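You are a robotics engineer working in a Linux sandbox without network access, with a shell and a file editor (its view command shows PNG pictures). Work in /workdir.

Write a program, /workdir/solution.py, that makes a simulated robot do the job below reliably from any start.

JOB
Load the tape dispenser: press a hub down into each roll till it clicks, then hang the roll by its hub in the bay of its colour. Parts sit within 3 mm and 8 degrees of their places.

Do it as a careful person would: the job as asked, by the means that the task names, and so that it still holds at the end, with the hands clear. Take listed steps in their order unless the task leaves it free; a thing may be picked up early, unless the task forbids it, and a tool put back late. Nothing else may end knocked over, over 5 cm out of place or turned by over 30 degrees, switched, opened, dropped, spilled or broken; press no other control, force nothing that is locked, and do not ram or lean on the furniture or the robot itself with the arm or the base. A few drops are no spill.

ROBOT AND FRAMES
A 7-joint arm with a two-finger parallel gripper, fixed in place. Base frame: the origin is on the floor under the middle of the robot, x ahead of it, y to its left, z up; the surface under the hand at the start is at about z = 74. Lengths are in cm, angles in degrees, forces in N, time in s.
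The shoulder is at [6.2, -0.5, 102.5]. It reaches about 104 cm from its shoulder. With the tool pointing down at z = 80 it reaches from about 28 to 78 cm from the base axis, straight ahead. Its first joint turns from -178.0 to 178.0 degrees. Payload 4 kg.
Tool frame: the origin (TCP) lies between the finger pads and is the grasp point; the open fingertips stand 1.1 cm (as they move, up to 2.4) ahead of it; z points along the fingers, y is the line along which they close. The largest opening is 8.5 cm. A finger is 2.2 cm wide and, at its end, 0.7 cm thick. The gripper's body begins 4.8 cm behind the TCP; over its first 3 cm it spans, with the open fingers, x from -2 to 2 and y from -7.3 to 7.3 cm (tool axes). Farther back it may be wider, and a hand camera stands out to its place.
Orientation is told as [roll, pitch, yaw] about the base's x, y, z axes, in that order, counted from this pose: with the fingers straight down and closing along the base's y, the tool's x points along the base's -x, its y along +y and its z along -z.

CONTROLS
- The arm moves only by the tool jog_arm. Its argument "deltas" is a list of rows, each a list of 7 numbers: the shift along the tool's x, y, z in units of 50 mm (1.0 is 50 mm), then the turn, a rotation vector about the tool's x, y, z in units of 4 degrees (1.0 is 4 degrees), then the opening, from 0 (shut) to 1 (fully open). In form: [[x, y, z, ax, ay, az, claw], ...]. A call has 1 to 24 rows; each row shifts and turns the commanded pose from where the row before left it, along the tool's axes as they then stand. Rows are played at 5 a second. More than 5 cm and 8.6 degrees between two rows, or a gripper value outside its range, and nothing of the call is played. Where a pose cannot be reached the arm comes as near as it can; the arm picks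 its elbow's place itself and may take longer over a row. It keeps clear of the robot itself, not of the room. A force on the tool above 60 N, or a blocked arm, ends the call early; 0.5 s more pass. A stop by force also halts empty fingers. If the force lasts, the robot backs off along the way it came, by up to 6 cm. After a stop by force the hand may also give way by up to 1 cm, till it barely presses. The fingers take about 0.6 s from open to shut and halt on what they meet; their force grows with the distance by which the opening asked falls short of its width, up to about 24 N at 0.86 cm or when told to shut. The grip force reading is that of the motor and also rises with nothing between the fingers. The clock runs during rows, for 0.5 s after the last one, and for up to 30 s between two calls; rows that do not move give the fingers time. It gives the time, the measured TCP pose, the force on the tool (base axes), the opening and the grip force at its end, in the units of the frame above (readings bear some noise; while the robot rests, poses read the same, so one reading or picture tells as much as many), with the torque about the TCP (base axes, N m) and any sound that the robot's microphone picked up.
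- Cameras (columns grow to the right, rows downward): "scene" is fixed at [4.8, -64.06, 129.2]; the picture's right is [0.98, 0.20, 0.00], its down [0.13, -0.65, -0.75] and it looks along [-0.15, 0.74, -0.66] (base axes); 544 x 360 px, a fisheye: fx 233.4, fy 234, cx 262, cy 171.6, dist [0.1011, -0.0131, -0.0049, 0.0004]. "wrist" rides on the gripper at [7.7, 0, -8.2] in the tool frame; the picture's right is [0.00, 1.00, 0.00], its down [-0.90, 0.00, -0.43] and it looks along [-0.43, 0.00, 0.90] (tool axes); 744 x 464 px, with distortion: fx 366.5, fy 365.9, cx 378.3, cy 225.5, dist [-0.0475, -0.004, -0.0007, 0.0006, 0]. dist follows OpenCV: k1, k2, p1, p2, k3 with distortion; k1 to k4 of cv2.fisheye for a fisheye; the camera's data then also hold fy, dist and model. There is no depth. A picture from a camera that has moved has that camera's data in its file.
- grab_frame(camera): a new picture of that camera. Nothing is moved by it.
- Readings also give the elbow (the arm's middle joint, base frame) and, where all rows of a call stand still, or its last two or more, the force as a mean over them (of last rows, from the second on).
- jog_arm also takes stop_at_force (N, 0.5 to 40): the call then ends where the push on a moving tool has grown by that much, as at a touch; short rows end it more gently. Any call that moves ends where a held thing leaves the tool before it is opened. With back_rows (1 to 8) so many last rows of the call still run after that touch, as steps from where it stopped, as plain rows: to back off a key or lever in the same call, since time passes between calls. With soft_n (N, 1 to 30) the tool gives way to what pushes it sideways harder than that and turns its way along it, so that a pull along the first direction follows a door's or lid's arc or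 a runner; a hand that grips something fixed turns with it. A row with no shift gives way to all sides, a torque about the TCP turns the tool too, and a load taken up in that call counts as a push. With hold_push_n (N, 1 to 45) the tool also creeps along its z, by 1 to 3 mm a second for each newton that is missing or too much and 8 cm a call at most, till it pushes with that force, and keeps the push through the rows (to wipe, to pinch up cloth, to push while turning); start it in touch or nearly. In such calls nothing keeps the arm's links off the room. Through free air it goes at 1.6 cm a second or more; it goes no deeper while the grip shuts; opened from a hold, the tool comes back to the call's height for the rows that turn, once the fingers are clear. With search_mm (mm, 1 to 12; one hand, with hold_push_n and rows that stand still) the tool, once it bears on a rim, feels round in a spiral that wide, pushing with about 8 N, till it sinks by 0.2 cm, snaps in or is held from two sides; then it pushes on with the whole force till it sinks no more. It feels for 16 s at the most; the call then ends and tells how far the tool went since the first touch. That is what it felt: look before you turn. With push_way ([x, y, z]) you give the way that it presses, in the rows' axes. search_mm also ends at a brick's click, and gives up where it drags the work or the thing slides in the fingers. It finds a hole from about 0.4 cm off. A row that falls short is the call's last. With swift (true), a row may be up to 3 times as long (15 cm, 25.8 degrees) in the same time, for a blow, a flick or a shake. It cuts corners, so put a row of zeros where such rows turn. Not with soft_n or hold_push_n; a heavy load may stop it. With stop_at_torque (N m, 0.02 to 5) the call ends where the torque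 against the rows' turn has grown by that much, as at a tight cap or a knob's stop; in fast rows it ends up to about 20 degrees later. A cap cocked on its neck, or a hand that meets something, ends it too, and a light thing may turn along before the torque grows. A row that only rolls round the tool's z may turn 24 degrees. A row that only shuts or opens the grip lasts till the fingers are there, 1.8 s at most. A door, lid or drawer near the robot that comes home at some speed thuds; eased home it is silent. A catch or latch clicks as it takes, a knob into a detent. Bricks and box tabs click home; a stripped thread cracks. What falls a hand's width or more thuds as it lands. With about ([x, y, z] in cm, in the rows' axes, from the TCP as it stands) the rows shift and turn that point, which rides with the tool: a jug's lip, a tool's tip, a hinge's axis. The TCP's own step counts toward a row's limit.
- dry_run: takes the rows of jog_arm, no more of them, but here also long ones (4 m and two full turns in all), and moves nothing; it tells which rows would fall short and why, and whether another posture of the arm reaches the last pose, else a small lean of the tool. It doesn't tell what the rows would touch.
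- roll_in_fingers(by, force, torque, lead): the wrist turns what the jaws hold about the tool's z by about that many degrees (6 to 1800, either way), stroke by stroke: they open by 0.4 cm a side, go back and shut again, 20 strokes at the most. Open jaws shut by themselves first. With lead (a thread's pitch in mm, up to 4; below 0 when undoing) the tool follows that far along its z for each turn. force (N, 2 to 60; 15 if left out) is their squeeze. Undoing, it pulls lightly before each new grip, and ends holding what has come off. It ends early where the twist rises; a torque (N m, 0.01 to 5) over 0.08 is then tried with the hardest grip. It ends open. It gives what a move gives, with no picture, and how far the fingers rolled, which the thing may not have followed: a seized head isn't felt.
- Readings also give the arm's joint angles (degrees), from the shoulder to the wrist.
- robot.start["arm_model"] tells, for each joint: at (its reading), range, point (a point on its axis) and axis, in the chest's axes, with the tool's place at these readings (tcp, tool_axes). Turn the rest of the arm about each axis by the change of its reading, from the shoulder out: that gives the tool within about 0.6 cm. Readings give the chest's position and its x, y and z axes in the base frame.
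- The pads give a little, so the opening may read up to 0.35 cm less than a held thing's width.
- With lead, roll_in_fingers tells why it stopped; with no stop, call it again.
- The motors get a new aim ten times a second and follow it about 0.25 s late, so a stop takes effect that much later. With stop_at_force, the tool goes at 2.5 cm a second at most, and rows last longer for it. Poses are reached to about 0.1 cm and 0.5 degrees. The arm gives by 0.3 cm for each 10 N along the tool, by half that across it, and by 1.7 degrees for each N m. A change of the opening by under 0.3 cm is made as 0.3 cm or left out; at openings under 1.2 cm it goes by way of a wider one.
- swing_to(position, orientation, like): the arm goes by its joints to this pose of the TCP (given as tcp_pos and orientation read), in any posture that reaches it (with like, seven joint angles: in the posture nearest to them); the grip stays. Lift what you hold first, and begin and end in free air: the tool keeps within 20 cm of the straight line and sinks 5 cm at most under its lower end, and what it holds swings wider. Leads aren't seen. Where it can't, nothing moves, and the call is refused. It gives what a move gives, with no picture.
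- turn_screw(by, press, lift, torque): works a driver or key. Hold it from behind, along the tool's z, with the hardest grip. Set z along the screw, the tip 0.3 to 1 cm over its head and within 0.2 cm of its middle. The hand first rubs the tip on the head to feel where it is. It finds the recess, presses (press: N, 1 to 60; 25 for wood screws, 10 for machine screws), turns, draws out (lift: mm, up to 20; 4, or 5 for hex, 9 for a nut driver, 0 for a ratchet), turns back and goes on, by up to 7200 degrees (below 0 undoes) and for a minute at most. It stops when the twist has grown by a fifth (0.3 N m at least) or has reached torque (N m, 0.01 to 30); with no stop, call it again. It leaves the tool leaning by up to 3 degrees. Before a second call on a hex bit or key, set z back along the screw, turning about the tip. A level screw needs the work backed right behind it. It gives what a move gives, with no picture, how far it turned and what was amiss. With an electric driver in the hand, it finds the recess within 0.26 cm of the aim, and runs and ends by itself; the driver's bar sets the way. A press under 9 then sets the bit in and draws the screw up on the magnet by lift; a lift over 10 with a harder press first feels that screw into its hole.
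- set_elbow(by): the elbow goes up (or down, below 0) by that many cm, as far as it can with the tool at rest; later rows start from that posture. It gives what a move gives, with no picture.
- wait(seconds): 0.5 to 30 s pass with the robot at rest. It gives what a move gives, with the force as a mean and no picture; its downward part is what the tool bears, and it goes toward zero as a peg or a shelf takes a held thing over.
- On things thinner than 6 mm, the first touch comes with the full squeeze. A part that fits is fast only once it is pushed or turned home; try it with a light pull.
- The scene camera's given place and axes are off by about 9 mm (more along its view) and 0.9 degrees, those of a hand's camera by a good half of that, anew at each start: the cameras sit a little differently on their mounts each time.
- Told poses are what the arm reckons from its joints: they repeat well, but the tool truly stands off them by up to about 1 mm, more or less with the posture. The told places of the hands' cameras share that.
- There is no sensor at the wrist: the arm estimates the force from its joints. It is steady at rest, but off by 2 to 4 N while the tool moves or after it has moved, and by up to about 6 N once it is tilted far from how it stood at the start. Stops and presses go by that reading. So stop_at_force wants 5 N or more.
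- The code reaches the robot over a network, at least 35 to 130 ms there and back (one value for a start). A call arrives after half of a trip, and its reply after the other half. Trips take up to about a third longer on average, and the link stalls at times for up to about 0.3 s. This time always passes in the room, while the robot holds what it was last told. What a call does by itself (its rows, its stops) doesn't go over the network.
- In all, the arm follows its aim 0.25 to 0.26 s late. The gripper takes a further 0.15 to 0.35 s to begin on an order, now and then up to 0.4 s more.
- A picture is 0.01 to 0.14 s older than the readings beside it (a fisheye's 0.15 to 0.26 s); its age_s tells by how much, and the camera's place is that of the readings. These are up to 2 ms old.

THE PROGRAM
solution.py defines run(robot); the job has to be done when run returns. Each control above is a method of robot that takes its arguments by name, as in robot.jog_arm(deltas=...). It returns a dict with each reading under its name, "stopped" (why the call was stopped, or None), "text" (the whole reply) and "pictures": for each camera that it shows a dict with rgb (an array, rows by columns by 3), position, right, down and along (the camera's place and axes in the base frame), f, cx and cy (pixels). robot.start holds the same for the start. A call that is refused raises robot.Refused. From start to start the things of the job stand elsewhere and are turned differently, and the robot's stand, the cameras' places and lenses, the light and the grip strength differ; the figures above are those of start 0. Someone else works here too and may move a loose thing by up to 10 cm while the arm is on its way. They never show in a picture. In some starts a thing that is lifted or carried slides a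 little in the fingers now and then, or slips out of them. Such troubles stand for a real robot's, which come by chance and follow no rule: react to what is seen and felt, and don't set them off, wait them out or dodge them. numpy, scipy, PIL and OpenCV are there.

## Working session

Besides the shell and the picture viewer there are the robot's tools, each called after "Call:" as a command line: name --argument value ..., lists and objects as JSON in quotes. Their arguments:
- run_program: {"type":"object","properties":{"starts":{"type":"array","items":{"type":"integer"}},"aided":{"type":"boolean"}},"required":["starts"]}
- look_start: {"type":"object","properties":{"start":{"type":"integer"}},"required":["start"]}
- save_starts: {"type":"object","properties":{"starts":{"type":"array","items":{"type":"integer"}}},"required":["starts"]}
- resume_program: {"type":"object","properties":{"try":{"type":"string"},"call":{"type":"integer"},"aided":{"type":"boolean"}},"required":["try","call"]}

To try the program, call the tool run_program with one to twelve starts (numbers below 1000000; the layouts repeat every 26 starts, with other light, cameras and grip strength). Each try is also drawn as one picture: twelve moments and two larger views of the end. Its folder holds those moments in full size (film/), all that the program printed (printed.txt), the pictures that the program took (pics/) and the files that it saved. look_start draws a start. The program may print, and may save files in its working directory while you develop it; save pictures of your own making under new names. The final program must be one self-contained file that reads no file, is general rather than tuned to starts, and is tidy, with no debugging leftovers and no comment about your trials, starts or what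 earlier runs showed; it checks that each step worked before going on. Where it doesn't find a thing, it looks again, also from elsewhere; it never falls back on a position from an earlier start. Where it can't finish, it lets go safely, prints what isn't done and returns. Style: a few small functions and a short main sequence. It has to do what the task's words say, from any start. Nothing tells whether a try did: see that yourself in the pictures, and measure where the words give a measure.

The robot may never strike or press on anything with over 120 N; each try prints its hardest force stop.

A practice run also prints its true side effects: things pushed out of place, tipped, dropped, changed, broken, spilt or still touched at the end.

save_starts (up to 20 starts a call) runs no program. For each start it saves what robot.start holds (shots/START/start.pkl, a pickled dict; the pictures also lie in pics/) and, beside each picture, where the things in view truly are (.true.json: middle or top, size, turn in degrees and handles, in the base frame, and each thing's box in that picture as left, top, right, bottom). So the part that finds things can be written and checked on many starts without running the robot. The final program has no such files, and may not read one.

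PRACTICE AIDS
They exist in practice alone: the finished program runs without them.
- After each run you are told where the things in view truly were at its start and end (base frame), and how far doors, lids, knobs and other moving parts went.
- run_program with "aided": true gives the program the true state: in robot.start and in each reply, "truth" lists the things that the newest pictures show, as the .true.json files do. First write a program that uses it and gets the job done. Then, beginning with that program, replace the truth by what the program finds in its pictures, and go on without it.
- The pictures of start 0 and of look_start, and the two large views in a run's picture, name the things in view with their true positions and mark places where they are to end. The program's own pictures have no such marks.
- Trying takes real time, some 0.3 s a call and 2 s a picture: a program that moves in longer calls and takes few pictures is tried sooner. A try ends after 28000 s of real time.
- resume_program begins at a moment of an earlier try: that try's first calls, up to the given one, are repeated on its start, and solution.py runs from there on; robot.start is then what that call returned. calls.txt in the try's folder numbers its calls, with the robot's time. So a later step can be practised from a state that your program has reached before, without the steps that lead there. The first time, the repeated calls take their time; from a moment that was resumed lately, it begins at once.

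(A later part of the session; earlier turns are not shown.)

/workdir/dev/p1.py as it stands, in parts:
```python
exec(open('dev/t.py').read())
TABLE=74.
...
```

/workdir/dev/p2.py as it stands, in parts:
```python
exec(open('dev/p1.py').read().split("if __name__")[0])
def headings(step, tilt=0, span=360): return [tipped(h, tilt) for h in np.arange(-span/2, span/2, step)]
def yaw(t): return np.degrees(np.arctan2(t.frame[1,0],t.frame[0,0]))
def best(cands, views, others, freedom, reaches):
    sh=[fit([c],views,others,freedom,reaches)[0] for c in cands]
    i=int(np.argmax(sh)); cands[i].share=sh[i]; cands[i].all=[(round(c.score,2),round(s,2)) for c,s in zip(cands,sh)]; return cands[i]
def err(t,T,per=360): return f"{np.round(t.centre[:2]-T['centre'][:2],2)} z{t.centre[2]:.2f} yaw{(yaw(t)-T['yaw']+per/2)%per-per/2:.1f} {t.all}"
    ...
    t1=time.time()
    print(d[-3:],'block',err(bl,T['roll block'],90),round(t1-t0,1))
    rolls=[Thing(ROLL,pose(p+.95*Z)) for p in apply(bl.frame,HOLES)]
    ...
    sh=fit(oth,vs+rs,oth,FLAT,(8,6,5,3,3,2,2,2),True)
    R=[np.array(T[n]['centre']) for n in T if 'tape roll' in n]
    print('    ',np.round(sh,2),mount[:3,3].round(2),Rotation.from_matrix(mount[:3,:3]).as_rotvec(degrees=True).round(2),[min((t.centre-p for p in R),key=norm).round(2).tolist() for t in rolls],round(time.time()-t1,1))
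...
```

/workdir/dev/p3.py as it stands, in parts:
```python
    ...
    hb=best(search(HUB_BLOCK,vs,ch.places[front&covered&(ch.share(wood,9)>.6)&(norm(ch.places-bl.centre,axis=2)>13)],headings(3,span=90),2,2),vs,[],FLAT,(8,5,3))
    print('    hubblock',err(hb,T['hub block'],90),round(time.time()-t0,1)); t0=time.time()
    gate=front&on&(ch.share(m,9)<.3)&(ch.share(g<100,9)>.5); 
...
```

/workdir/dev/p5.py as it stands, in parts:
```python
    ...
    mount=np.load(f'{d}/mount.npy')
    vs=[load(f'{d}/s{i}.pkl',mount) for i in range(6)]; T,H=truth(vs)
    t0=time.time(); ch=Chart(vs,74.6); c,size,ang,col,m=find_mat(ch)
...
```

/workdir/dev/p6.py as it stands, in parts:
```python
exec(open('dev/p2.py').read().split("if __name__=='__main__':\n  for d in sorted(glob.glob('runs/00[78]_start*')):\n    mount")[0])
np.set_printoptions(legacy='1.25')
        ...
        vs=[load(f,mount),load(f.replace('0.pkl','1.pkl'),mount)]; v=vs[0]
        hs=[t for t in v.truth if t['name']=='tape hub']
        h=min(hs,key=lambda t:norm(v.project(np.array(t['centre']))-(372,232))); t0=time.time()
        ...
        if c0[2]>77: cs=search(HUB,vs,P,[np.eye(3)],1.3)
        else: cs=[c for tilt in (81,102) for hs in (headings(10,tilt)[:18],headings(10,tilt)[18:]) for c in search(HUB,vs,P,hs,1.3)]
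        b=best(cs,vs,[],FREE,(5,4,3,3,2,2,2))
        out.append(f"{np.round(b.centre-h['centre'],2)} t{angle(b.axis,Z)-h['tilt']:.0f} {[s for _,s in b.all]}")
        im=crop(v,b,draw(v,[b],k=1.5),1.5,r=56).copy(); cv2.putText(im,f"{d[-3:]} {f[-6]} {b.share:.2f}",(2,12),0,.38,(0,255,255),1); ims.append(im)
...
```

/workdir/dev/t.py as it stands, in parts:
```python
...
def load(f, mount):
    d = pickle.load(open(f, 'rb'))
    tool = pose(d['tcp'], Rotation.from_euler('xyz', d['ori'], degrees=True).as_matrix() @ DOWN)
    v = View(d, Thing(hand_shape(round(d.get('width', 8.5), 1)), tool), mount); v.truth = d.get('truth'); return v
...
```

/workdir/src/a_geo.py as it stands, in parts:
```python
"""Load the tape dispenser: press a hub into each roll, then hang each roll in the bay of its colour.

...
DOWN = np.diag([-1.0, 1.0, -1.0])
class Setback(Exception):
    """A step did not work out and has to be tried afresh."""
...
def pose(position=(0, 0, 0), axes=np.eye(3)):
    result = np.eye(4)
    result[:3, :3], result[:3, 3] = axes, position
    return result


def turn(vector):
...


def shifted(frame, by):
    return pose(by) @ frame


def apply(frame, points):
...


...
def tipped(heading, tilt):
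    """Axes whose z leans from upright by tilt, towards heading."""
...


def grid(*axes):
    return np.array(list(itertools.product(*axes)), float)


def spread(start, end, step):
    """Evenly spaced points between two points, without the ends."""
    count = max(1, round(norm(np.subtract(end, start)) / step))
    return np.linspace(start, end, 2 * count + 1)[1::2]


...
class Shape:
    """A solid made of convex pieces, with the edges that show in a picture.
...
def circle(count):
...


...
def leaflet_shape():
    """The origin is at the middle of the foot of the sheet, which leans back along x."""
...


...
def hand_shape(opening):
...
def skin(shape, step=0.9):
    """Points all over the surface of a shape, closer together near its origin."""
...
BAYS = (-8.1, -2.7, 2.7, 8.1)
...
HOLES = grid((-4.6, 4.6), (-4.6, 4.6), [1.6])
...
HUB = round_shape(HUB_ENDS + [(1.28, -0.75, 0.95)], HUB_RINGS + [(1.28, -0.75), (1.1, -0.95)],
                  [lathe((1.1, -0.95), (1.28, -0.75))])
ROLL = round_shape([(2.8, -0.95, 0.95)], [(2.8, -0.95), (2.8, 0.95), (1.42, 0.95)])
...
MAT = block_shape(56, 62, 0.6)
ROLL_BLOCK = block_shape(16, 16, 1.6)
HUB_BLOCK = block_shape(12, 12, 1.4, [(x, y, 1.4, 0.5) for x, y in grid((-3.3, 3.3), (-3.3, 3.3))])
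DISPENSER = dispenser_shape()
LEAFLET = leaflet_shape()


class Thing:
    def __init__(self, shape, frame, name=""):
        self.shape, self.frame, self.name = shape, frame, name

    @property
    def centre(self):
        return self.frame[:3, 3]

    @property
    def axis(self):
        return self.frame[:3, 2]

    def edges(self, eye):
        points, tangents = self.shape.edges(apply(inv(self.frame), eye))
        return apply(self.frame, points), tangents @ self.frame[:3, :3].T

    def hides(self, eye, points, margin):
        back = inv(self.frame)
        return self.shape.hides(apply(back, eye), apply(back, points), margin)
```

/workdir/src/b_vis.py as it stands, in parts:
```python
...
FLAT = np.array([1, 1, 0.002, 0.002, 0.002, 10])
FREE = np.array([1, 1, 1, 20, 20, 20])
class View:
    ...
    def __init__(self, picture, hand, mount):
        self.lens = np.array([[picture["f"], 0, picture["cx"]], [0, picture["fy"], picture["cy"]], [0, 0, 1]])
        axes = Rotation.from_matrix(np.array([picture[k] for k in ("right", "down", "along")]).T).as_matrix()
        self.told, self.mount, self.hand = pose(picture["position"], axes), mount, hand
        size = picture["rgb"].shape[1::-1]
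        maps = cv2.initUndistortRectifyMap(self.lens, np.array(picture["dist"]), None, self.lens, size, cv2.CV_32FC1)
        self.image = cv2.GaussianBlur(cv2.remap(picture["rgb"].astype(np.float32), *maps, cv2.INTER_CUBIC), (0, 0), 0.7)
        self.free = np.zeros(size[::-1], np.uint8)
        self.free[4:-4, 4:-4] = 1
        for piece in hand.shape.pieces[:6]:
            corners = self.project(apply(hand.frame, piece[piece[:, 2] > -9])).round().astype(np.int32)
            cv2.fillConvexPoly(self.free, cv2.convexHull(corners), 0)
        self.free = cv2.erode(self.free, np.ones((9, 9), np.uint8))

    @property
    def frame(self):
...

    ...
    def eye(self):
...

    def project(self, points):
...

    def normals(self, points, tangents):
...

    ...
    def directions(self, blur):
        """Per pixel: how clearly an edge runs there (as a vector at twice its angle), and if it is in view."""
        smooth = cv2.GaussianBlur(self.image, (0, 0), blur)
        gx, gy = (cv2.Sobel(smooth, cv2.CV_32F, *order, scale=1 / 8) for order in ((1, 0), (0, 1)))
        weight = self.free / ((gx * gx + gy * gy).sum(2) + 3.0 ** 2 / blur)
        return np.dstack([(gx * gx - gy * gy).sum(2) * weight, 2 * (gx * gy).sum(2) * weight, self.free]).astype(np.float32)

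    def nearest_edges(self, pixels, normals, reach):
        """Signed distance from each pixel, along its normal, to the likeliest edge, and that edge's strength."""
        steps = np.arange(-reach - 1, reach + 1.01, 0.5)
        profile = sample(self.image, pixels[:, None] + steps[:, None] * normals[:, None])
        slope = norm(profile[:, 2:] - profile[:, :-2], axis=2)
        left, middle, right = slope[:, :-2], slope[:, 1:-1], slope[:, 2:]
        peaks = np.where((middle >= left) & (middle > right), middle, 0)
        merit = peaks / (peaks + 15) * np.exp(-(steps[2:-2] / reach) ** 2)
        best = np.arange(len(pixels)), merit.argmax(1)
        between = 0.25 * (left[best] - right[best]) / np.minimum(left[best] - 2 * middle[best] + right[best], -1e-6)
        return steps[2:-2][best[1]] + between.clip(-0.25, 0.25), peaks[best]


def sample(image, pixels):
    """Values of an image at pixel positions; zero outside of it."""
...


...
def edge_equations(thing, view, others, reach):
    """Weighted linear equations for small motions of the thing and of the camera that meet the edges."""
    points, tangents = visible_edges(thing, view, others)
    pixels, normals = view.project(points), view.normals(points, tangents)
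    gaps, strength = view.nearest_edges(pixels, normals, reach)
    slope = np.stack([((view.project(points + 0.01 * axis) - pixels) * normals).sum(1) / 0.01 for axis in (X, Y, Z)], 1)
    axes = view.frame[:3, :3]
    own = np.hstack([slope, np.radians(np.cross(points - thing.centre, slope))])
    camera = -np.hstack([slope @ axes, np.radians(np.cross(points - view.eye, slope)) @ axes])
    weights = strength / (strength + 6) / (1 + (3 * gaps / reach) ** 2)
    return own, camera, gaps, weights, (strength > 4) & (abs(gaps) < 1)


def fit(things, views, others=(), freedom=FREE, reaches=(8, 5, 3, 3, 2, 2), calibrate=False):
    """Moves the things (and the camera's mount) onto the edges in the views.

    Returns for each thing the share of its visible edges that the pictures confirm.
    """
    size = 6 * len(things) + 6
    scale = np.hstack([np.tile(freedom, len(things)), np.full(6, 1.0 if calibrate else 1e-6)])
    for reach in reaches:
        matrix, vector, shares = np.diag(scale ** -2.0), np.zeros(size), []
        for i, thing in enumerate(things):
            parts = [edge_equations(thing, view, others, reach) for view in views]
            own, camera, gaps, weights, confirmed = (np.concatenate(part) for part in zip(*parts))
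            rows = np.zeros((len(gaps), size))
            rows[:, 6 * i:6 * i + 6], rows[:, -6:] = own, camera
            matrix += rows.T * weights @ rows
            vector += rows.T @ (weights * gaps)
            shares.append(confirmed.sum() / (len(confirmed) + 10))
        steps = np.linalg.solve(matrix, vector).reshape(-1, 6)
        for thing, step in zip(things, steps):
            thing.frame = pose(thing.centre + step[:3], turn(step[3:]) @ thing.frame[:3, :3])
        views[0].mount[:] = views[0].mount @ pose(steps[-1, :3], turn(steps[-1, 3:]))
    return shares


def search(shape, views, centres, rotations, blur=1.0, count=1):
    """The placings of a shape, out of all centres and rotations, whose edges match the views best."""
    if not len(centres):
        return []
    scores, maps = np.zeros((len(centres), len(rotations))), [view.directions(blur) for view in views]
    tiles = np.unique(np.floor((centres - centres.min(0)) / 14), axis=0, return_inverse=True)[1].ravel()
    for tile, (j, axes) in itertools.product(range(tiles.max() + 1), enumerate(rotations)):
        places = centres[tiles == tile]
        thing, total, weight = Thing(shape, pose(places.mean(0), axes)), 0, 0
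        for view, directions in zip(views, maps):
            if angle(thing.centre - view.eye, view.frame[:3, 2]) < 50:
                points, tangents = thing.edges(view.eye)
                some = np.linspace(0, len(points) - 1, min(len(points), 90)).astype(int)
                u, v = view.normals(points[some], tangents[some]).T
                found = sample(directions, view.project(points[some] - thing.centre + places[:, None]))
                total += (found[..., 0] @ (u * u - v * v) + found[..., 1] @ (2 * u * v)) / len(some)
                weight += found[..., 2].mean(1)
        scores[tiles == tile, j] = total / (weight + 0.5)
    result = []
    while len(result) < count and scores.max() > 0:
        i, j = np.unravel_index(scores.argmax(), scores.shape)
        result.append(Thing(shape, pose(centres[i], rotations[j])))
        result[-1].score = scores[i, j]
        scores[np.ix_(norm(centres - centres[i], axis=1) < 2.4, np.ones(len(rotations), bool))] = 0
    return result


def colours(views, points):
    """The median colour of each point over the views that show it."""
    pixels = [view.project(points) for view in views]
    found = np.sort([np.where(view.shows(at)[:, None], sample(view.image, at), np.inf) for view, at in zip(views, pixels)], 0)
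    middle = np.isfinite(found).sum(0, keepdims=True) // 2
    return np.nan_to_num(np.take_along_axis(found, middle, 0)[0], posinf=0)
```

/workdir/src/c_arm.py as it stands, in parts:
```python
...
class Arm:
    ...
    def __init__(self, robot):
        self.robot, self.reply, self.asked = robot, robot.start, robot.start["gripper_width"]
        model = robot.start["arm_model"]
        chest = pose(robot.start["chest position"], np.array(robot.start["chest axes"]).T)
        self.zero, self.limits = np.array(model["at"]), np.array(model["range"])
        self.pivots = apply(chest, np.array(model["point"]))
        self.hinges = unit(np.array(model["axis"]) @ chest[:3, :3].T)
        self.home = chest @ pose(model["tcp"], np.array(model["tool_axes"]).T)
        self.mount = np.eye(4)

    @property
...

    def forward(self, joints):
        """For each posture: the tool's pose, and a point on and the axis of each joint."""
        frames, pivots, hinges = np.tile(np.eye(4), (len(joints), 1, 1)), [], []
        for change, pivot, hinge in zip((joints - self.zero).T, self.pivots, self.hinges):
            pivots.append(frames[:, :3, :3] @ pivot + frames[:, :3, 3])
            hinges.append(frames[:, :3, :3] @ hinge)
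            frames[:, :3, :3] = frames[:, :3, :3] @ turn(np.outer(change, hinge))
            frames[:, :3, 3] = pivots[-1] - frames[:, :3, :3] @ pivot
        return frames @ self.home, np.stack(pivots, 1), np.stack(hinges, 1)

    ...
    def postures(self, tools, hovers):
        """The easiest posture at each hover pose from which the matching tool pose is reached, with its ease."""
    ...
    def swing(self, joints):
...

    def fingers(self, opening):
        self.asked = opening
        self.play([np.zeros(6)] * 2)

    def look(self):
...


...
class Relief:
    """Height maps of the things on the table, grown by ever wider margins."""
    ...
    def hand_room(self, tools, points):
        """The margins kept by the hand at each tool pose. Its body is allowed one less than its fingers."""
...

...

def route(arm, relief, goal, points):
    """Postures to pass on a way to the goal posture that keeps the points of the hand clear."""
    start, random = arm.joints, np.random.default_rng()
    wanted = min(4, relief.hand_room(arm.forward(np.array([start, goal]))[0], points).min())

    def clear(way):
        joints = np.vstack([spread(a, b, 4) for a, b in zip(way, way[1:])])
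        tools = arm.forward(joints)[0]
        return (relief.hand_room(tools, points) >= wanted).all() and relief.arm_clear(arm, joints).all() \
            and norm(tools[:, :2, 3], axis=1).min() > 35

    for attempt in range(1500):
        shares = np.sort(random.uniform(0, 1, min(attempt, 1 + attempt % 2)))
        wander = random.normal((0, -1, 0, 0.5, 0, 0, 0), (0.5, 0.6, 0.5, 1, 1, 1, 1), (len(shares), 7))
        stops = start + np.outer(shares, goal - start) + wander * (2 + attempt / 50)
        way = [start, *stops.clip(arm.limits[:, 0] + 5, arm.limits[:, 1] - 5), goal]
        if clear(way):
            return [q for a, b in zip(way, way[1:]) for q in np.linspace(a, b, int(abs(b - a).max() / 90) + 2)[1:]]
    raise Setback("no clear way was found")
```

View /workdir/pics/m.png

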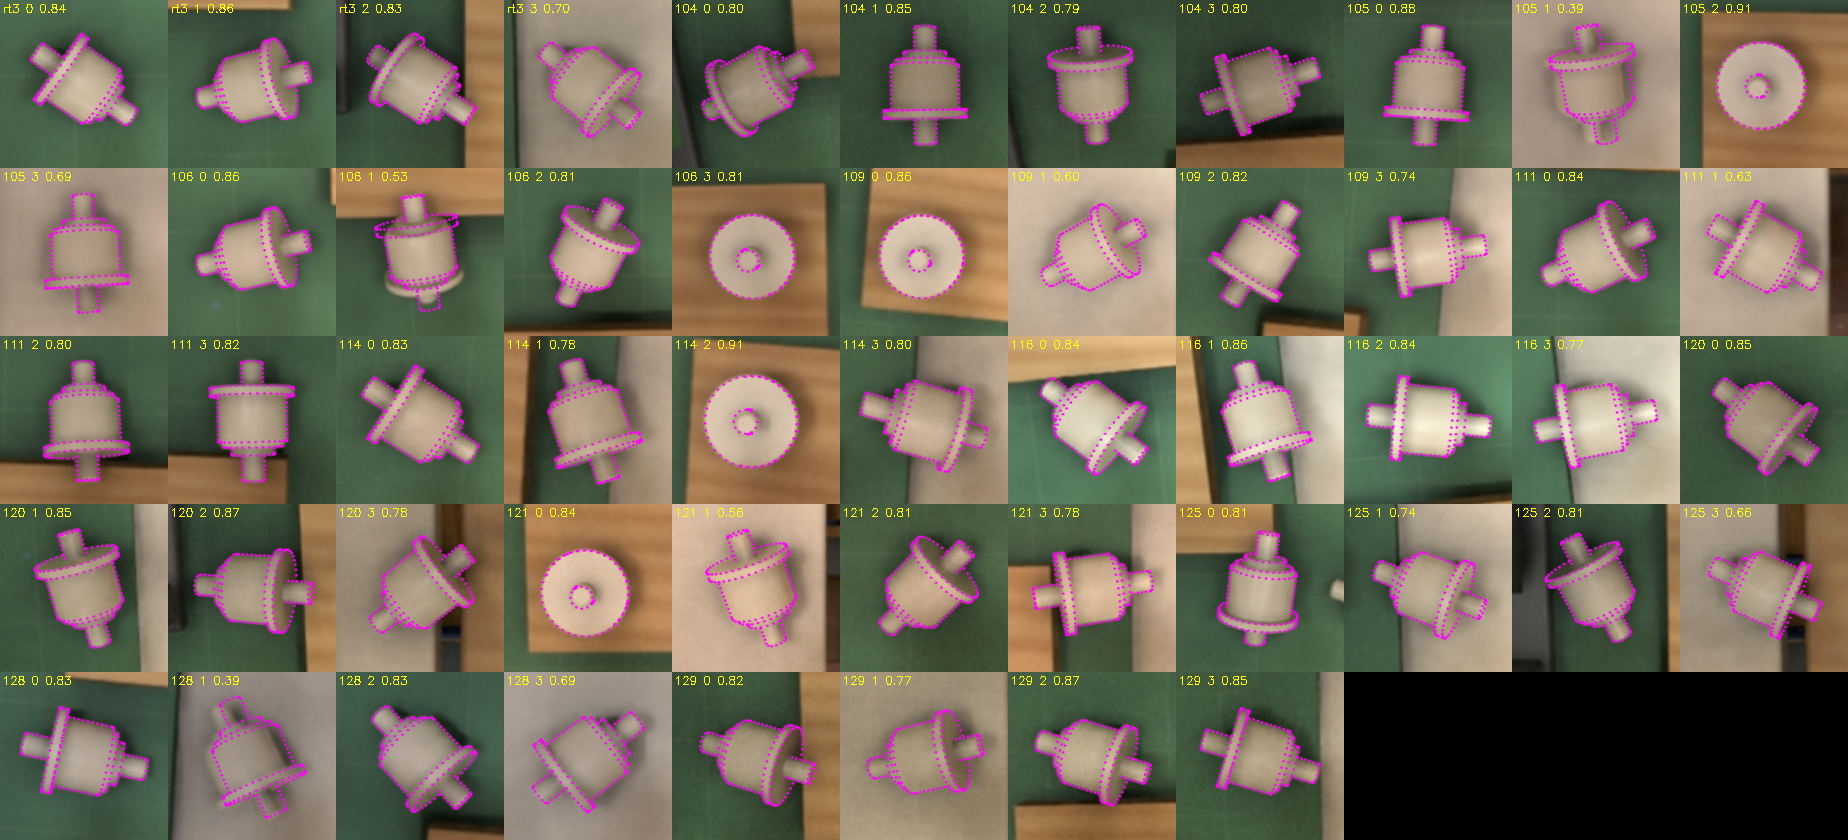

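```bash
cd /workdir && python - <<'EOF'
s=open('src/b_vis.py').read()
s=s.replace('''        weight = self.free / ((gx * gx + gy * gy).sum(2) + 3.0 ** 2 / blur)
''','''        slope = np.sqrt((gx * gx + gy * gy).sum(2)) + 1e-3
        crisp = cv2.morphologyEx(slope, cv2.MORPH_TOPHAT, np.ones((2 * round(2 * blur) + 1,) * 2, np.uint8))
        weight = self.free * crisp / (crisp + 2 / blur) / slope ** 2
''')
s=s.replace('''        steps = np.arange(-reach - 1, reach + 1.01, 0.5)
        profile = sample(self.image, pixels[:, None] + steps[:, None] * normals[:, None])
        slope = norm(profile[:, 2:] - profile[:, :-2], axis=2)
        left, middle, right = slope[:, :-2], slope[:, 1:-1], slope[:, 2:]
        peaks = np.where((middle >= left) & (middle > right), middle, 0)
        merit = peaks / (peaks + 15) * np.exp(-(steps[2:-2] / reach) ** 2)
        best = np.arange(len(pixels)), merit.argmax(1)
        between = 0.25 * (left[best] - right[best]) / np.minimum(left[best] - 2 * middle[best] + right[best], -1e-6)
        return steps[2:-2][best[1]] + between.clip(-0.25, 0.25), peaks[best]
''','''        steps = np.arange(-reach - 3, reach + 3.01, 0.5)
        profile = sample(self.image, pixels[:, None] + steps[:, None] * normals[:, None])
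        slope = norm(profile[:, 2:] - profile[:, :-2], axis=2)
        left, middle, right = slope[:, 4:-6], slope[:, 5:-5], slope[:, 6:-4]
        peaks = np.where((middle >= left) & (middle > right), middle - np.minimum(slope[:, :-10], slope[:, 10:]), 0).clip(0)
        best = np.arange(len(pixels)), (peaks / (peaks + 10) * np.exp(-(steps[6:-6] / reach) ** 2)).argmax(1)
        between = 0.25 * (left[best] - right[best]) / np.minimum(left[best] - 2 * middle[best] + right[best], -1e-6)
        return steps[6:-6][best[1]] + between.clip(-0.25, 0.25), peaks[best]
''')
s=s.replace("weights = strength / (strength + 6) /","weights = strength / (strength + 4) /").replace("(strength > 4) & (abs(gaps) < 1)","(strength > 2.5) & (abs(gaps) < 1)")
s=s.replace("scores[np.ix_(norm(centres - centres[i], axis=1) < 2.4, np.ones(len(rotations), bool))] = 0","scores[np.ix_(norm(centres - centres[i], axis=1) < 1, norm(np.array(rotations) - rotations[j], axis=(1, 2)) < 0.7)] = 0")
open('src/b_vis.py','w').write(s)
s=open('dev/p6.py').read()
s=s.replace("[c for tilt in (81,102) for hs in (headings(10,tilt)[:18],headings(10,tilt)[18:]) for c in search(HUB,vs,P,hs,1.3)]","search(HUB,vs,P,headings(10,81)+headings(10,103),1.2,10)")
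s=s.replace("(5,4,3,3,2,2,2)","(4,3,3,2,2,2,2)").replace("{[s for _,s in b.all]}","{b.share:.2f}#{int(np.argmax([s for _,s in b.all]))}")
open('dev/p6.py','w').write(s)
EOF
python dev/p6.py; python dev/p5.py
```

```text
rt3 [ 0.04 -0.05  0.1 ] t0 0.84#0 | [-0.04 -0.07  0.07] t-0 0.84#0 | [-0.04 -0.03  0.15] t1 0.83#0 | [-0.07 -0.05  0.03] t-1 0.69#0 0.9
104 [-0.03 -0.05  0.07] t2 0.80#0 | [ 0.   -0.01  0.05] t-0 0.84#0 | [-0.01 -0.01  0.09] t-0 0.80#0 | [-0.06  0.03  0.08] t0 0.80#0 1.0
105 [-0.06 -0.07  0.07] t-0 0.86#0 | [ 0.01 -0.04  0.12] t-0 0.64#0 | [-0.13 -0.    0.14] t5 0.93#0 | [-0.07 -0.    0.01] t-0 0.67#0 0.9
106 [ 0.03 -0.07  0.12] t-0 0.85#0 | [ 0.09 -0.14  0.21] t1 0.80#0 | [ 0.02 -0.13  0.17] t-0 0.81#0 | [ 0.06 -0.16  0.13] t1 0.81#0 0.1
109 [-0.12  0.    0.21] t3 0.87#0 | [-0.11  0.05 -0.04] t1 0.60#0 | [-0.16 -0.02  0.06] t-1 0.80#0 | [-0.15 -0.    0.2 ] t-0 0.73#0 0.9
111 [ 0.02 -0.02  0.23] t-1 0.83#0 | [ 0.01 -0.04  0.13] t0 0.59#0 | [ 0.05 -0.02  0.09] t0 0.80#1 | [-0.   -0.01  0.1 ] t-9 0.60#0 1.0
114 [ 0.03 -0.12  0.14] t1 0.82#0 | [ 0.01 -0.06  0.19] t-1 0.78#0 | [-0.03 -0.04  0.14] t6 0.92#0 | [ 0.09 -0.02 -0.09] t-0 0.62#0 0.9
116 [ 0.08 -0.01  0.21] t-0 0.83#0 | [ 0.02 -0.03  0.2 ] t-1 0.85#0 | [ 0.04 -0.03  0.1 ] t-0 0.85#0 | [ 0.04 -0.04  0.02] t-1 0.74#0 0.9
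120 [ 0.08 -0.01  0.09] t-0 0.84#0 | [0.1  0.01 0.14] t-0 0.84#0 | [ 0.07 -0.07 -0.  ] t0 0.87#0 | [ 0.03 -0.07  0.09] t-0 0.78#0 0.8
121 [-0.07  0.    0.16] t1 0.82#0 | [-0.   -0.04  0.08] t1 0.66#0 | [-0.03  0.03  0.2 ] t-0 0.81#0 | [-0.03 -0.02  0.09] t1 0.78#0 0.8
125 [-0.06  0.01 -0.01] t1 0.81#0 | [-0.01  0.05  0.14] t-0 0.72#0 | [0.03 0.05 0.12] t-0 0.80#0 | [-0.01  0.    0.03] t-0 0.69#0 0.8
128 [ 0.02 -0.04  0.14] t-0 0.83#0 | [ 0.04 -0.05  0.15] t-1 0.60#0 | [ 0.06 -0.03  0.09] t-1 0.83#0 | [ 0.03 -0.02  0.01] t-0 0.66#0 0.9
129 [-0.01  0.04  0.15] t0 0.81#0 | [ 0.   -0.02  0.16] t-1 0.76#0 | [-0.05  0.05 -0.08] t1 0.87#0 | [ 0.03 -0.02  0.1 ] t-0 0.85#0 0.9
rt3 535 [(0.25, 0.47, 0.1), (0.23, 0.77, 0.2), (0.22, 0.76, 0.2), (0.21, 0.52, 0.2), (0.18, 0.48, 0.2), (0.16, 0.43, 0.4), (0.16, 0.37, 0.2), (0.16, 0.42, 0.1)] 2.9
104 665 [(0.29, 0.8, 0.2), (0.25, 0.79, 0.2), (0.21, 0.26, 45.6), (0.19, 0.4, 0.5), (0.17, 0.46, 0.1), (0.17, 0.26, 46.8), (0.17, 0.31, 44.9), (0.17, 0.36, 0.3)] 3.8
105 897 [(0.26, 0.81, 0.2), (0.23, 0.29, 14.4), (0.19, 0.21, 15.4), (0.17, 0.61, 0.2), (0.16, 0.13, 15.0), (0.16, 0.49, 0.1), (0.15, 0.45, 0.2), (0.15, 0.08, 14.1)] 4.6
106 274 [(0.29, 0.74, 0.1), (0.22, 0.76, 0.2), (0.19, 0.45, 0.2), (0.17, 0.39, 0.2), (0.16, 0.43, 0.7), (0.15, 0.49, 0.5), (0.15, 0.43, 0.2), (0.13, 0.34, 0.7)] 2.3
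109 672 [(0.29, 0.69, 0.4), (0.22, 0.63, 0.3), (0.18, 0.52, 0.3), (0.15, 0.43, 0.3), (0.15, 0.35, 0.3), (0.13, 0.28, 12.1), (0.13, 0.36, 0.5), (0.12, 0.33, 2.0)] 3.9
111 459 [(0.32, 0.74, 0.1), (0.31, 0.64, 0.2), (0.23, 0.59, 0.1), (0.17, 0.52, 0.4), (0.14, 0.34, 0.1), (0.13, 0.36, 0.3), (0.13, 0.33, 0.7), (0.13, 0.31, 0.4)] 3.2
114 530 [(0.26, 0.58, 0.3), (0.24, 0.56, 0.2), (0.18, 0.37, 0.2), (0.18, 0.43, 0.5), (0.16, 0.39, 0.8), (0.15, 0.17, 26.8), (0.14, 0.38, 0.1), (0.13, 0.17, 25.7)] 3.3
116 494 [(0.37, 0.74, 0.1), (0.35, 0.8, 0.2), (0.26, 0.75, 0.2), (0.23, 0.71, 0.2), (0.21, 0.49, 0.1), (0.18, 0.41, 0.5), (0.18, 0.34, 1.5), (0.16, 0.45, 0.2)] 3.5
120 462 [(0.31, 0.77, 0.1), (0.3, 0.81, 0.1), (0.26, 0.82, 0.1), (0.22, 0.48, 0.1), (0.21, 0.76, 0.2), (0.19, 0.47, 0.1), (0.18, 0.3, 1.4), (0.16, 0.46, 0.1)] 3.0
121 711 [(0.26, 0.67, 0.1), (0.21, 0.56, 0.1), (0.18, 0.62, 0.2), (0.17, 0.46, 0.2), (0.15, 0.45, 0.1), (0.14, 0.38, 0.2), (0.13, 0.31, 1.5), (0.12, 0.36, 0.8)] 4.6
125 780 [(0.23, 0.62, 0.1), (0.22, 0.7, 0.1), (0.22, 0.54, 0.1), (0.2, 0.66, 0.1), (0.19, 0.5, 0.1), (0.17, 0.4, 0.3), (0.16, 0.45, 0.2), (0.16, 0.28, 48.4)] 4.4
128 870 [(0.28, 0.8, 0.2), (0.27, 0.63, 0.1), (0.24, 0.7, 0.1), (0.16, 0.35, 0.2), (0.16, 0.5, 0.2), (0.13, 0.34, 25.1), (0.13, 0.17, 21.9), (0.13, 0.32, 0.9)] 4.7
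129 736 [(0.28, 0.81, 0.2), (0.26, 0.59, 0.1), (0.23, 0.55, 0.2), (0.21, 0.51, 0.1), (0.19, 0.42, 0.1), (0.17, 0.43, 0.1), (0.17, 0.42, 0.3), (0.15, 0.32, 10.1)] 3.8
```

```bash
cd /workdir && python - <<'EOF'
s=open('src/b_vis.py').read()
s=s.replace('''        self.free = np.zeros(size[::-1], np.uint8)
        self.free[4:-4, 4:-4] = 1
        for piece in hand.shape.pieces[:6]:
            corners = self.project(apply(hand.frame, piece[piece[:, 2] > -9])).round().astype(np.int32)
            cv2.fillConvexPoly(self.free, cv2.convexHull(corners), 0)
        self.free = cv2.erode(self.free, np.ones((9, 9), np.uint8))
''','''        self.mask_fingers()

    def mask_fingers(self):
        free = np.pad(np.ones(np.subtract(self.image.shape[:2], 8), np.uint8), 4)
        for piece in self.hand.shape.pieces[:6]:
            corners = self.project(apply(self.hand.frame, piece)).round().astype(np.int32)
            cv2.fillConvexPoly(free, cv2.convexHull(corners), 0)
        self.free = cv2.erode(free, np.ones((9, 9), np.uint8))
''')
s=s.replace('''    Returns for each thing the share of its visible edges that the pictures confirm.
''','''    Each thing's share becomes the part of its visible edges that the pictures confirm.
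''')
s=s.replace("matrix, vector, shares = np.diag(scale ** -2.0), np.zeros(size), []","matrix, vector = np.diag(scale ** -2.0), np.zeros(size)")
s=s.replace("shares.append(confirmed.sum() / (len(confirmed) + 10))","thing.share = confirmed.sum() / (len(confirmed) + 10)")
s=s.replace("    return shares\n","")
s=s.replace("        result[-1].score = scores[i, j]\n","")
s=s.replace('''def colours(''','''def best_fit(guesses, views, others, freedom, reaches=(4, 3, 3, 2, 2, 2)):
    """Fits each guess, then some variations of the best one, and returns the one that fits best."""
    for guess in guesses:
        fit([guess], views, others, freedom, reaches)
    first = max(guesses, key=lambda guess: guess.share)
    changes = np.vstack([np.eye(6), -np.eye(6)]) * (0.25, 0.25, 0.25, 8, 8, 0) * (freedom > 0.1)
    nearby = [Thing(first.shape, pose(first.centre + c[:3], turn(c[3:]) @ first.frame[:3, :3])) for c in changes if c.any()]
    for guess in nearby:
        fit([guess], views, others, freedom, reaches)
    return max([first] + nearby, key=lambda guess: guess.share)


def colours(''')
open('src/b_vis.py','w').write(s)
s=open('src/a_geo.py').read()
s=s.replace('''    def __init__(self, shape, frame, name=""):
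        self.shape, self.frame, self.name = shape, frame, name
''','''    def __init__(self, shape, frame):
        self.shape, self.frame, self.share = shape, frame, 0.0
''')
s=s.replace('''def grid(*axes):''','''def headings(step, tilt=0, span=360):
    return [tipped(heading, tilt) for heading in np.arange(-span / 2, span / 2, step)]


def grid(*axes):''')
s=s.replace('''def spread(start''','''def around(centre, reach, step, heights=(0,)):
    offsets = np.arange(-reach, reach + 1e-6, step)
    return centre + grid(offsets, offsets, heights)


def spread(start''')
s=s.replace('''LEAFLET = leaflet_shape()
''','''LEAFLET = leaflet_shape()
SURROUNDINGS = Shape([grid((-40, 35), (42, 80), (0, 9)), grid((-40, 35), (-48, -80), (0, 9))])
''')
open('src/a_geo.py','w').write(s)
EOF
cat > src/d_scene.py <<'EOF'
# ---------------------------------------------------------------- finding the things

TABLE = 74.0
LENS = pose((7.7, 0, -8.2), np.array([(0, 1, 0), (-0.902, 0, -0.431), (-0.431, 0, 0.902)]).T)
LOOKOUTS = [(57, -20, 22), (57, 8, 22), (57, 34, 22), (72, 30, 36), (72, 5, 36), (72, -20, 36)]
MAT_TINT = np.array([80, 110, 80])
TINTS = {"cream": (205, 172, 122), "red": (170, 45, 36), "blue": (54, 80, 138), "green": (64, 124, 56)}


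def aim(target, distance, heading, lean):
    """The tool pose from which the camera sees the target, with the fingers leaning towards heading."""
    axes = turn((heading - 180) * Z) @ turn(lean * Y) @ DOWN
    return pose(target - axes @ apply(LENS, distance * Z), axes)


def tint_gaps(found, tints):
    """How unlike each found colour is to each tint, with little regard to brightness."""
    gaps = np.log(np.array(found) + 15)[..., None, :] - np.log(np.array(list(tints)) + 15)
    return norm(gaps - 0.7 * gaps.mean(-1, keepdims=True), axis=-1)


class Chart:
    """The table as seen from above, with the colours scaled so that the mat has its usual tint."""

    CELL = 0.4

    def __init__(self, views, height):
        xs, ys = np.arange(34, 108, self.CELL), np.arange(-52, 62, self.CELL)
        self.places = grid(xs, ys, [height]).reshape(len(xs), len(ys), 3)
        rgb = colours(views, self.places.reshape(-1, 3)).reshape(self.places.shape)
        green = self.share(rgb[..., 1] > 1.1 * rgb[..., ::2].max(-1), 2) > 0.7
        count, labels, stats, _ = cv2.connectedComponentsWithStats(green.astype(np.uint8))
        if count < 2 or stats[1:, 4].max() * self.CELL ** 2 < 500:
            raise Setback("the mat was not found")
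        self.mat = labels == 1 + stats[1:, 4].argmax()
        self.balance = MAT_TINT / np.median(rgb[self.mat], 0)
        self.rgb = (rgb * self.balance).astype(np.float32)
        red, green, blue = np.moveaxis(self.rgb, 2, 0)
        self.wood = (red > 1.6 * blue) & (red > green) & (green > 1.2 * blue)
        self.pale = (red > 0.97 * green) & (red < 1.55 * blue) & (green > 90)
        self.dark = (green < 100) & ~self.mat

    def share(self, mask, width):
        return cv2.blur(mask.astype(np.float32), (round(width / self.CELL),) * 2)

    def local(self, thing):
        return np.moveaxis(apply(inv(thing.frame), self.places), 2, 0)

    def blobs(self):
        """Where edges of all directions meet, unlike along a plain border."""
        gx, gy = (cv2.Sobel(np.log(self.rgb + 20), cv2.CV_32F, *order, scale=1 / 8) for order in ((1, 0), (0, 1)))
        weight = 1 / ((gx * gx + gy * gy).sum(2) + 0.04 ** 2)
        xx, xy, yy = (cv2.GaussianBlur(p.sum(2) * weight, (0, 0), 3.5) for p in (gx * gx, gx * gy, gy * gy))
        return xx + yy - np.hypot(xx - yy, 2 * xy) > 0.25


class Scene:
    """What is known of the things on the table, and the looking that it takes."""

    def __init__(self, arm):
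        self.arm, self.fixtures, self.rolls, self.hubs, self.bays = arm, {}, {}, [], {}
        self.calibrated = False

    @property
    def things(self):
        return [*self.fixtures.values(), *self.rolls.values(), *self.hubs]

    def others(self, *without):
        return [thing for thing in self.things if thing not in without]

    def relief(self, *without):
        if "leaflet" not in self.fixtures:
            return Relief([], TABLE + 8)
        return Relief([Thing(SURROUNDINGS, self.fixtures["mat"].frame), *self.others(*without)], TABLE)

    def look_from(self, tools):
        """Takes a picture from one of the tool poses, the earlier the better."""
        tools, relief = np.array(tools), self.relief()
        joints, ease = self.arm.postures(tools, tools)
        merit = np.where(relief.hand_room(tools, self.arm.points) >= 5, ease, -np.inf) - 0.2 * np.arange(len(tools))
        if merit.max() == -np.inf:
            raise Setback("no place to look from was in reach")
        self.arm.travel(joints[merit.argmax()], relief)
        return self.arm.look()

    def look_at(self, target, distance, side=0, swivel=0):
        bearing = np.degrees(np.arctan2(target[1], target[0]))
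        return self.look_from([shifted(aim(target, distance + back, bearing + swivel * part, lean), turn(bearing * Z) @ Y * side)
                               for back in (0, 6) for part in (1, 0.6) for lean in (22, 32, 44)])

    def survey(self, stray):
        """Looks over the whole table, from places that stray by so many cm from the usual ones."""
        places = np.array(LOOKOUTS) + np.random.default_rng().uniform(-stray, stray, (len(LOOKOUTS), 3))
        views = [self.look_from([aim(np.array([x, y, TABLE]), 41, 0, lean + more) for more in (0, 8)]) for x, y, lean in places]
        self.find_fixtures(views)
        chart = Chart(views, TABLE + 1.7)
        self.find_rolls(views, chart)
        self.find_hubs(views, chart)

    def find(self, name, shape, views, centres, rotations):
        """Confirms a fixture where it was last seen, or else searches for it."""
        thing = self.fixtures.get(name)
        if thing:
            before = thing.share
            fit([thing], views, self.things, FLAT, (3, 2, 2))
        if not thing or thing.share < 0.85 * before:
            guesses = search(shape, views, centres, rotations, blur=2, count=5)
            thing = guesses and best_fit(guesses, views, [], FLAT, (8, 5, 3, 2))
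        if not thing or thing.share < 0.3:
            raise Setback(f"the {name} was not found")
        self.fixtures[name] = thing
        return thing

    def find_fixtures(self, views):
        chart = Chart(views, TABLE + 0.6)
        axes = turn(((cv2.minAreaRect(chart.places[chart.mat][:, :2].astype(np.float32))[2] + 45) % 90 - 45) * Z)
        x, y, _ = (chart.places[chart.mat] @ axes).T
        middle = axes @ (x.min() + 27.6, (y.min() + y.max()) / 2, TABLE)
        x, y, _ = chart.local(Thing(MAT, pose(middle, axes)))
        covered = (abs(x + 8) < 20) & (abs(y) < 31) & (chart.share(chart.mat, 9) < 0.2)
        block = self.find("roll block", ROLL_BLOCK, views, chart.places[covered & (chart.share(chart.wood, 15) > 0.3)],
                          headings(3, span=90))
        if not self.calibrated:
            self.calibrate(block, views)
        self.find("mat", MAT, views, around(middle, 2, 0.4), [axes @ a for a in headings(1, span=6)])
        self.find("leaflet", LEAFLET, views, chart.places[(abs(x - 8) < 5) & (abs(y) < 5)], [axes @ a for a in headings(2, span=30)])
        covered &= norm(chart.places - block.centre, axis=2) > 13
        self.find("hub block", HUB_BLOCK, views, chart.places[covered & (chart.share(chart.wood, 9) > 0.6)], headings(3, span=90))
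        dark = chart.share(chart.dark, 16) * covered
        self.find("dispenser", DISPENSER, views, chart.places[(dark > 0.8 * dark.max()) & covered], headings(4))

    def calibrate(self, block, views):
        """Finds how the camera truly sits on the hand, from pictures of the rolls taken from several sides."""
        close = [self.look_at(block.centre, far, swivel=swivel) for far, swivel in ((32, 0), (22, 0), (25, 80), (25, -80))]
        things = [block] + [Thing(ROLL, pose(hole + 0.95 * Z)) for hole in apply(block.frame, HOLES)]
        fit(things, views + close[:1], things, FLAT, (10, 8, 6, 5), calibrate=True)
        fit(things, views + close, things, FLAT, (8, 6, 5, 3, 3, 2, 2, 2), calibrate=True)
        if sorted(thing.share for thing in things)[-3] < 0.7:
            self.arm.mount[:] = np.eye(4)
            raise Setback("the camera could not be calibrated")
        self.calibrated = True
        for view in views:
            view.mask_fingers()

    def find_rolls(self, views, chart):
        block = self.fixtures["roll block"]
        rolls = [best_fit(search(ROLL, views, around(hole + 0.95 * Z, 1, 0.2), [np.eye(3)]), views, [], FLAT)
                 for hole in apply(block.frame, HOLES)]
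        tints = [np.median(colours(views, apply(roll.frame, 2.15 * circle(24) + 0.95 * Z)), 0) * chart.balance for roll in rolls]
        order = linear_sum_assignment(tint_gaps(tints, TINTS.values()).T)[1]
        if not self.rolls:
            self.rolls = {name: rolls[i] for name, i in zip(TINTS, order)}
            dispenser = self.fixtures["dispenser"]
            strips = [apply(dispenser.frame, grid((x - 0.4, x, x + 0.4), np.arange(-2, 5.1, 0.5), [0.82])) for x in BAYS]
            tints = [np.median(colours(views, strip), 0) * chart.balance for strip in strips]
            self.bays = dict(zip(TINTS, np.take(BAYS, linear_sum_assignment(tint_gaps(tints, TINTS.values()).T)[1])))

    def find_hubs(self, views, chart):
        self.hubs = []
        x, y, _ = chart.local(self.fixtures["mat"])
        along, across, _ = chart.local(self.fixtures["leaflet"])
        likely = chart.blobs() & (chart.share(chart.pale, 1.2) > 0.7) & (abs(y) < 47) & (x > -38) & (x < 22)
        likely &= (along < -1) | (abs(across) > 22)
        centres = chart.places[likely] + np.outer(np.where((abs(x) < 28) & (abs(y) < 31), 0.3, -0.3)[likely], Z)
        guesses = search(HUB, views, (centres[:, None] + grid((-0.1, 0.1), (-0.1, 0.1), [0])).reshape(-1, 3), headings(10, 81), count=40)
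        guesses += [Thing(HUB, pose(p)) for p in apply(self.fixtures["hub block"].frame, grid((-3.3, 3.3), (-3.3, 3.3), [2.65]))]
        for guess in guesses:
            fit([guess], views, self.things, FREE * 0.3, (3, 2, 2))
        for guess in sorted(guesses, key=lambda guess: -guess.share):
            if guess.share > 0.4 and all(norm(guess.centre - other.centre) > 2.4 for other in [*self.hubs, *self.rolls.values()]):
                self.hubs.append(guess)

    def examine(self, hub):
        """Looks closely at a hub, from two sides."""
        views = [self.look_at(hub.centre, 20, side) for side in (-3.5, 3.5)]
        rotations = [np.eye(3)] + headings(10, 81) + headings(10, 103)
        guesses = search(HUB, views, around(hub.centre, 1.2, 0.15, (-0.4, 0, 0.4)), rotations, blur=1.2, count=6)
        found = best_fit(guesses + [Thing(HUB, hub.frame)], views, self.others(hub), FREE)
        if found.share < 0.5:
            self.hubs.remove(hub)
            raise Setback("a hub is not where it seemed to be")
        hub.frame, hub.share = found.frame, found.share
        return views
EOF
python - <<'EOF'
s=open('/workdir/src/c_arm.py').read()
s=s.replace('''        self.mount = np.eye(4)
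''','''        self.mount, self.held = np.eye(4), None
''')
s=s.replace('''    def forward(self, joints):''','''    @property
    def points(self):
        """The surface of the hand and of what it holds, in the tool's frame."""
        held = [apply(self.held.frame, skin(self.held.shape))] if self.held else []
        return np.vstack([skin(hand_shape(self.opening)), *held])

    def forward(self, joints):''')
s=s.replace('''    def fingers(self''','''    def travel(self, joints, relief):
        for stop in route(self, relief, joints):
            self.swing(stop)

    def fingers(self''')
s=s.replace("def route(arm, relief, goal, points):","def route(arm, relief, goal):").replace("that keeps the points of the hand clear","that keeps the hand clear").replace("start, random = arm.joints, np.random.default_rng()","start, points, random = arm.joints, arm.points, np.random.default_rng()")
open('/workdir/src/c_arm.py','w').write(s)
EOF
cat > dev/p7.py <<'EOF'
exec(open('dev/t.py').read())
np.set_printoptions(legacy='1.25')
def truth(vs):
    T={}; H=[]
    for v in vs:
        for t in v.truth:
            T[t['name']]=t
            if t['name']=='tape hub' and all(norm(np.subtract(t['centre'],h['centre']))>1 for h in H): H.append(t)
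    return T,H
def yaw(t): return np.degrees(np.arctan2(t.frame[1,0],t.frame[0,0]))
class A: pass
for d in sorted(glob.glob('runs/00[78]_start*')):
    arm=A(); arm.mount=np.eye(4); sc=Scene(arm)
    it=iter([load(f'{d}/s{i}.pkl',arm.mount) for i in range(6)]+[load(f'{d}/r{min(i,len(glob.glob(d+"/r?.pkl"))-1)}.pkl',arm.mount) for i in range(4)])
    vs=[]
    sc.look_from=lambda tools: (vs.append(next(it)),vs[-1])[1]
    t0=time.time(); sc.survey(0); T,H=truth(vs)
    dp=sc.fixtures['dispenser']
    print(d[-3:],round(time.time()-t0,1),{k:round(t.share,2) for k,t in sc.fixtures.items()},(dp.centre-T['tape dispenser']['centre'])[:2].round(2),round((yaw(dp)-T['tape dispenser']['yaw']+180)%360-180,1))
    print('   ',list(sc.bays.values()),[round(norm(r.centre-T[k+' tape roll']['centre']),2) for k,r in sc.rolls.items()],[(round(t.share,2),round(min(norm(t.centre-h['centre']) for h in H),1)) for t in sc.hubs])
    pickle.dump(({k:(t.frame) for k,t in sc.fixtures.items()},{k:t.frame for k,t in sc.rolls.items()},[t.frame for t in sc.hubs]),open(f'{d}/scene.pk','wb'))
EOF
python dev/p7.py
```

```text
rt3 17.1 {'roll block': 0.94, 'mat': 0.72, 'leaflet': 0.85, 'hub block': 0.94, 'dispenser': 0.78} [-0.04 -0.04] -0.5
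    [-8.1, -2.7, 2.7, 8.1] [0.06, 0.1, 0.05, 0.08] [(0.81, 0.2), (0.77, 0.2), (0.62, 0.2), (0.54, 0.1)]
104 14.4 {'roll block': 0.89, 'mat': 0.87, 'leaflet': 0.82, 'hub block': 0.79, 'dispenser': 0.71} [-0.05  0.02] 0.3
    [-8.1, -2.7, 2.7, 8.1] [0.06, 0.08, 0.08, 0.08] [(0.85, 0.2), (0.81, 0.2), (0.7, 0.2), (0.4, 0.5)]
105 15.4 {'roll block': 0.91, 'mat': 0.89, 'leaflet': 0.82, 'hub block': 0.89, 'dispenser': 0.72} [0.03 0.04] -0.2
    [-8.1, -2.7, 2.7, 8.1] [0.05, 0.08, 0.06, 0.08] [(0.81, 0.2), (0.76, 0.2), (0.65, 0.2), (0.53, 0.2)]
106 14.3 {'roll block': 0.95, 'mat': 0.71, 'leaflet': 0.82, 'hub block': 0.86, 'dispenser': 0.75} [ 0.06 -0.04] 0.3
    [-8.1, -2.7, 2.7, 8.1] [0.12, 0.09, 0.16, 0.14] [(0.78, 0.2), (0.76, 0.1), (0.74, 0.3), (0.47, 0.4)]Traceback (most recent call last):
  File "/workdir/dev/p7.py", line 17, in <module>
    t0=time.time(); sc.survey(0); T,H=truth(vs)
                    ~~~~~~~~~^^^
  File "<string>", line 677, in survey
  File "<string>", line 706, in find_fixtures
  File "<string>", line 722, in calibrate
Setback: the camera could not be calibrated
```

```bash
cd /workdir && cat > dev/p8.py <<'EOF'
exec(open('dev/t.py').read())
np.set_printoptions(legacy='1.25')
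for d in sorted(glob.glob('runs/00[78]_start*')):
    mount=np.eye(4); ref=np.load(f'{d}/mount.npy')
    vs=[load(f'{d}/s{i}.pkl',mount) for i in range(6)]; rs=[load(f,mount) for f in sorted(glob.glob(f'{d}/r?.pkl'))]
    T={t['name']:t for v in vs for t in v.truth}; b=T['roll block']
    block=best_fit(search(ROLL_BLOCK,vs,around(np.r_[b['centre'][:2],74.6],2,.4),headings(3,span=90),2,5),vs,[],FLAT,(8,5,3,2))
    things = [block] + [Thing(ROLL, pose(hole + 0.95 * Z)) for hole in apply(block.frame, HOLES)]
    fit(things, vs + rs[:1], things, FLAT, (10, 8, 6, 5), calibrate=True)
    fit(things, vs + rs, things, FLAT, (8, 6, 5, 3, 3, 2, 2, 2), calibrate=True)
    a=([round(t.share,2) for t in things],(mount-ref)[:3,3].round(2))
    mount[:]=np.eye(4)
    block=best_fit(search(ROLL_BLOCK,vs,around(np.r_[b['centre'][:2],74.6],2,.4),headings(3,span=90),2,5),vs,[],FLAT,(8,5,3,2))
    rolls=[Thing(ROLL, pose(hole + 0.95 * Z)) for hole in apply(block.frame, HOLES)]
    fit([block], vs + rs, rolls, FLAT, (20,20,16,12,10, 8, 6, 5), calibrate=True)
    things = [block] + [Thing(ROLL, pose(hole + 0.95 * Z)) for hole in apply(block.frame, HOLES)]
    fit(things, vs + rs, things, FLAT, (8, 6, 5, 3, 3, 2, 2, 2), calibrate=True)
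    print(d[-3:],len(rs),a,[round(t.share,2) for t in things],(mount-ref)[:3,3].round(2))
EOF
python dev/p8.py
```

```text
rt3 4 ([0.94, 0.87, 0.95, 0.92, 0.91], array([ 0., -0.,  0.])) [0.94, 0.86, 0.95, 0.92, 0.92] [ 0. -0.  0.]
104 4 ([0.88, 0.83, 0.9, 0.88, 0.88], array([-0., -0.,  0.])) [0.89, 0.83, 0.91, 0.89, 0.88] [-0. -0.  0.]
105 4 ([0.91, 0.87, 0.93, 0.91, 0.91], array([ 0., -0.,  0.])) [0.92, 0.87, 0.93, 0.92, 0.91] [ 0. -0.  0.]
106 4 ([0.94, 0.86, 0.93, 0.93, 0.92], array([ 0., -0., -0.])) [0.94, 0.86, 0.92, 0.93, 0.92] [ 0. -0. -0.]
109 4 ([0.59, 0.67, 0.53, 0.6, 0.52], array([-0.59, -0.23, -0.11])) [0.91, 0.83, 0.86, 0.86, 0.83] [ 0.  0. -0.]
111 4 ([0.91, 0.83, 0.92, 0.91, 0.93], array([0., 0., 0.])) [0.91, 0.84, 0.92, 0.91, 0.93] [-0.  0. -0.]
114 4 ([0.87, 0.86, 0.88, 0.89, 0.88], array([-0.,  0.,  0.])) [0.87, 0.86, 0.89, 0.89, 0.87] [-0. -0.  0.]
116 4 ([0.95, 0.91, 0.93, 0.94, 0.92], array([-0.,  0., -0.])) [0.95, 0.91, 0.93, 0.94, 0.92] [-0.    0.   -0.01]
120 4 ([0.96, 0.89, 0.93, 0.95, 0.91], array([0., 0., 0.])) [0.96, 0.89, 0.94, 0.95, 0.91] [-0.  0.  0.]
121 4 ([0.91, 0.88, 0.93, 0.92, 0.9], array([ 0., -0.,  0.])) [0.92, 0.88, 0.93, 0.92, 0.9] [ 0. -0.  0.]
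125 4 ([0.91, 0.9, 0.93, 0.94, 0.91], array([-0.,  0.,  0.])) [0.91, 0.9, 0.93, 0.94, 0.91] [-0.  0.  0.]
128 4 ([0.92, 0.85, 0.9, 0.91, 0.9], array([-0., -0., -0.])) [0.93, 0.85, 0.91, 0.91, 0.9] [-0. -0.  0.]
129 4 ([0.93, 0.86, 0.91, 0.94, 0.91], array([ 0., -0.,  0.])) [0.93, 0.86, 0.91, 0.93, 0.91] [ 0.   -0.    0.01]
```

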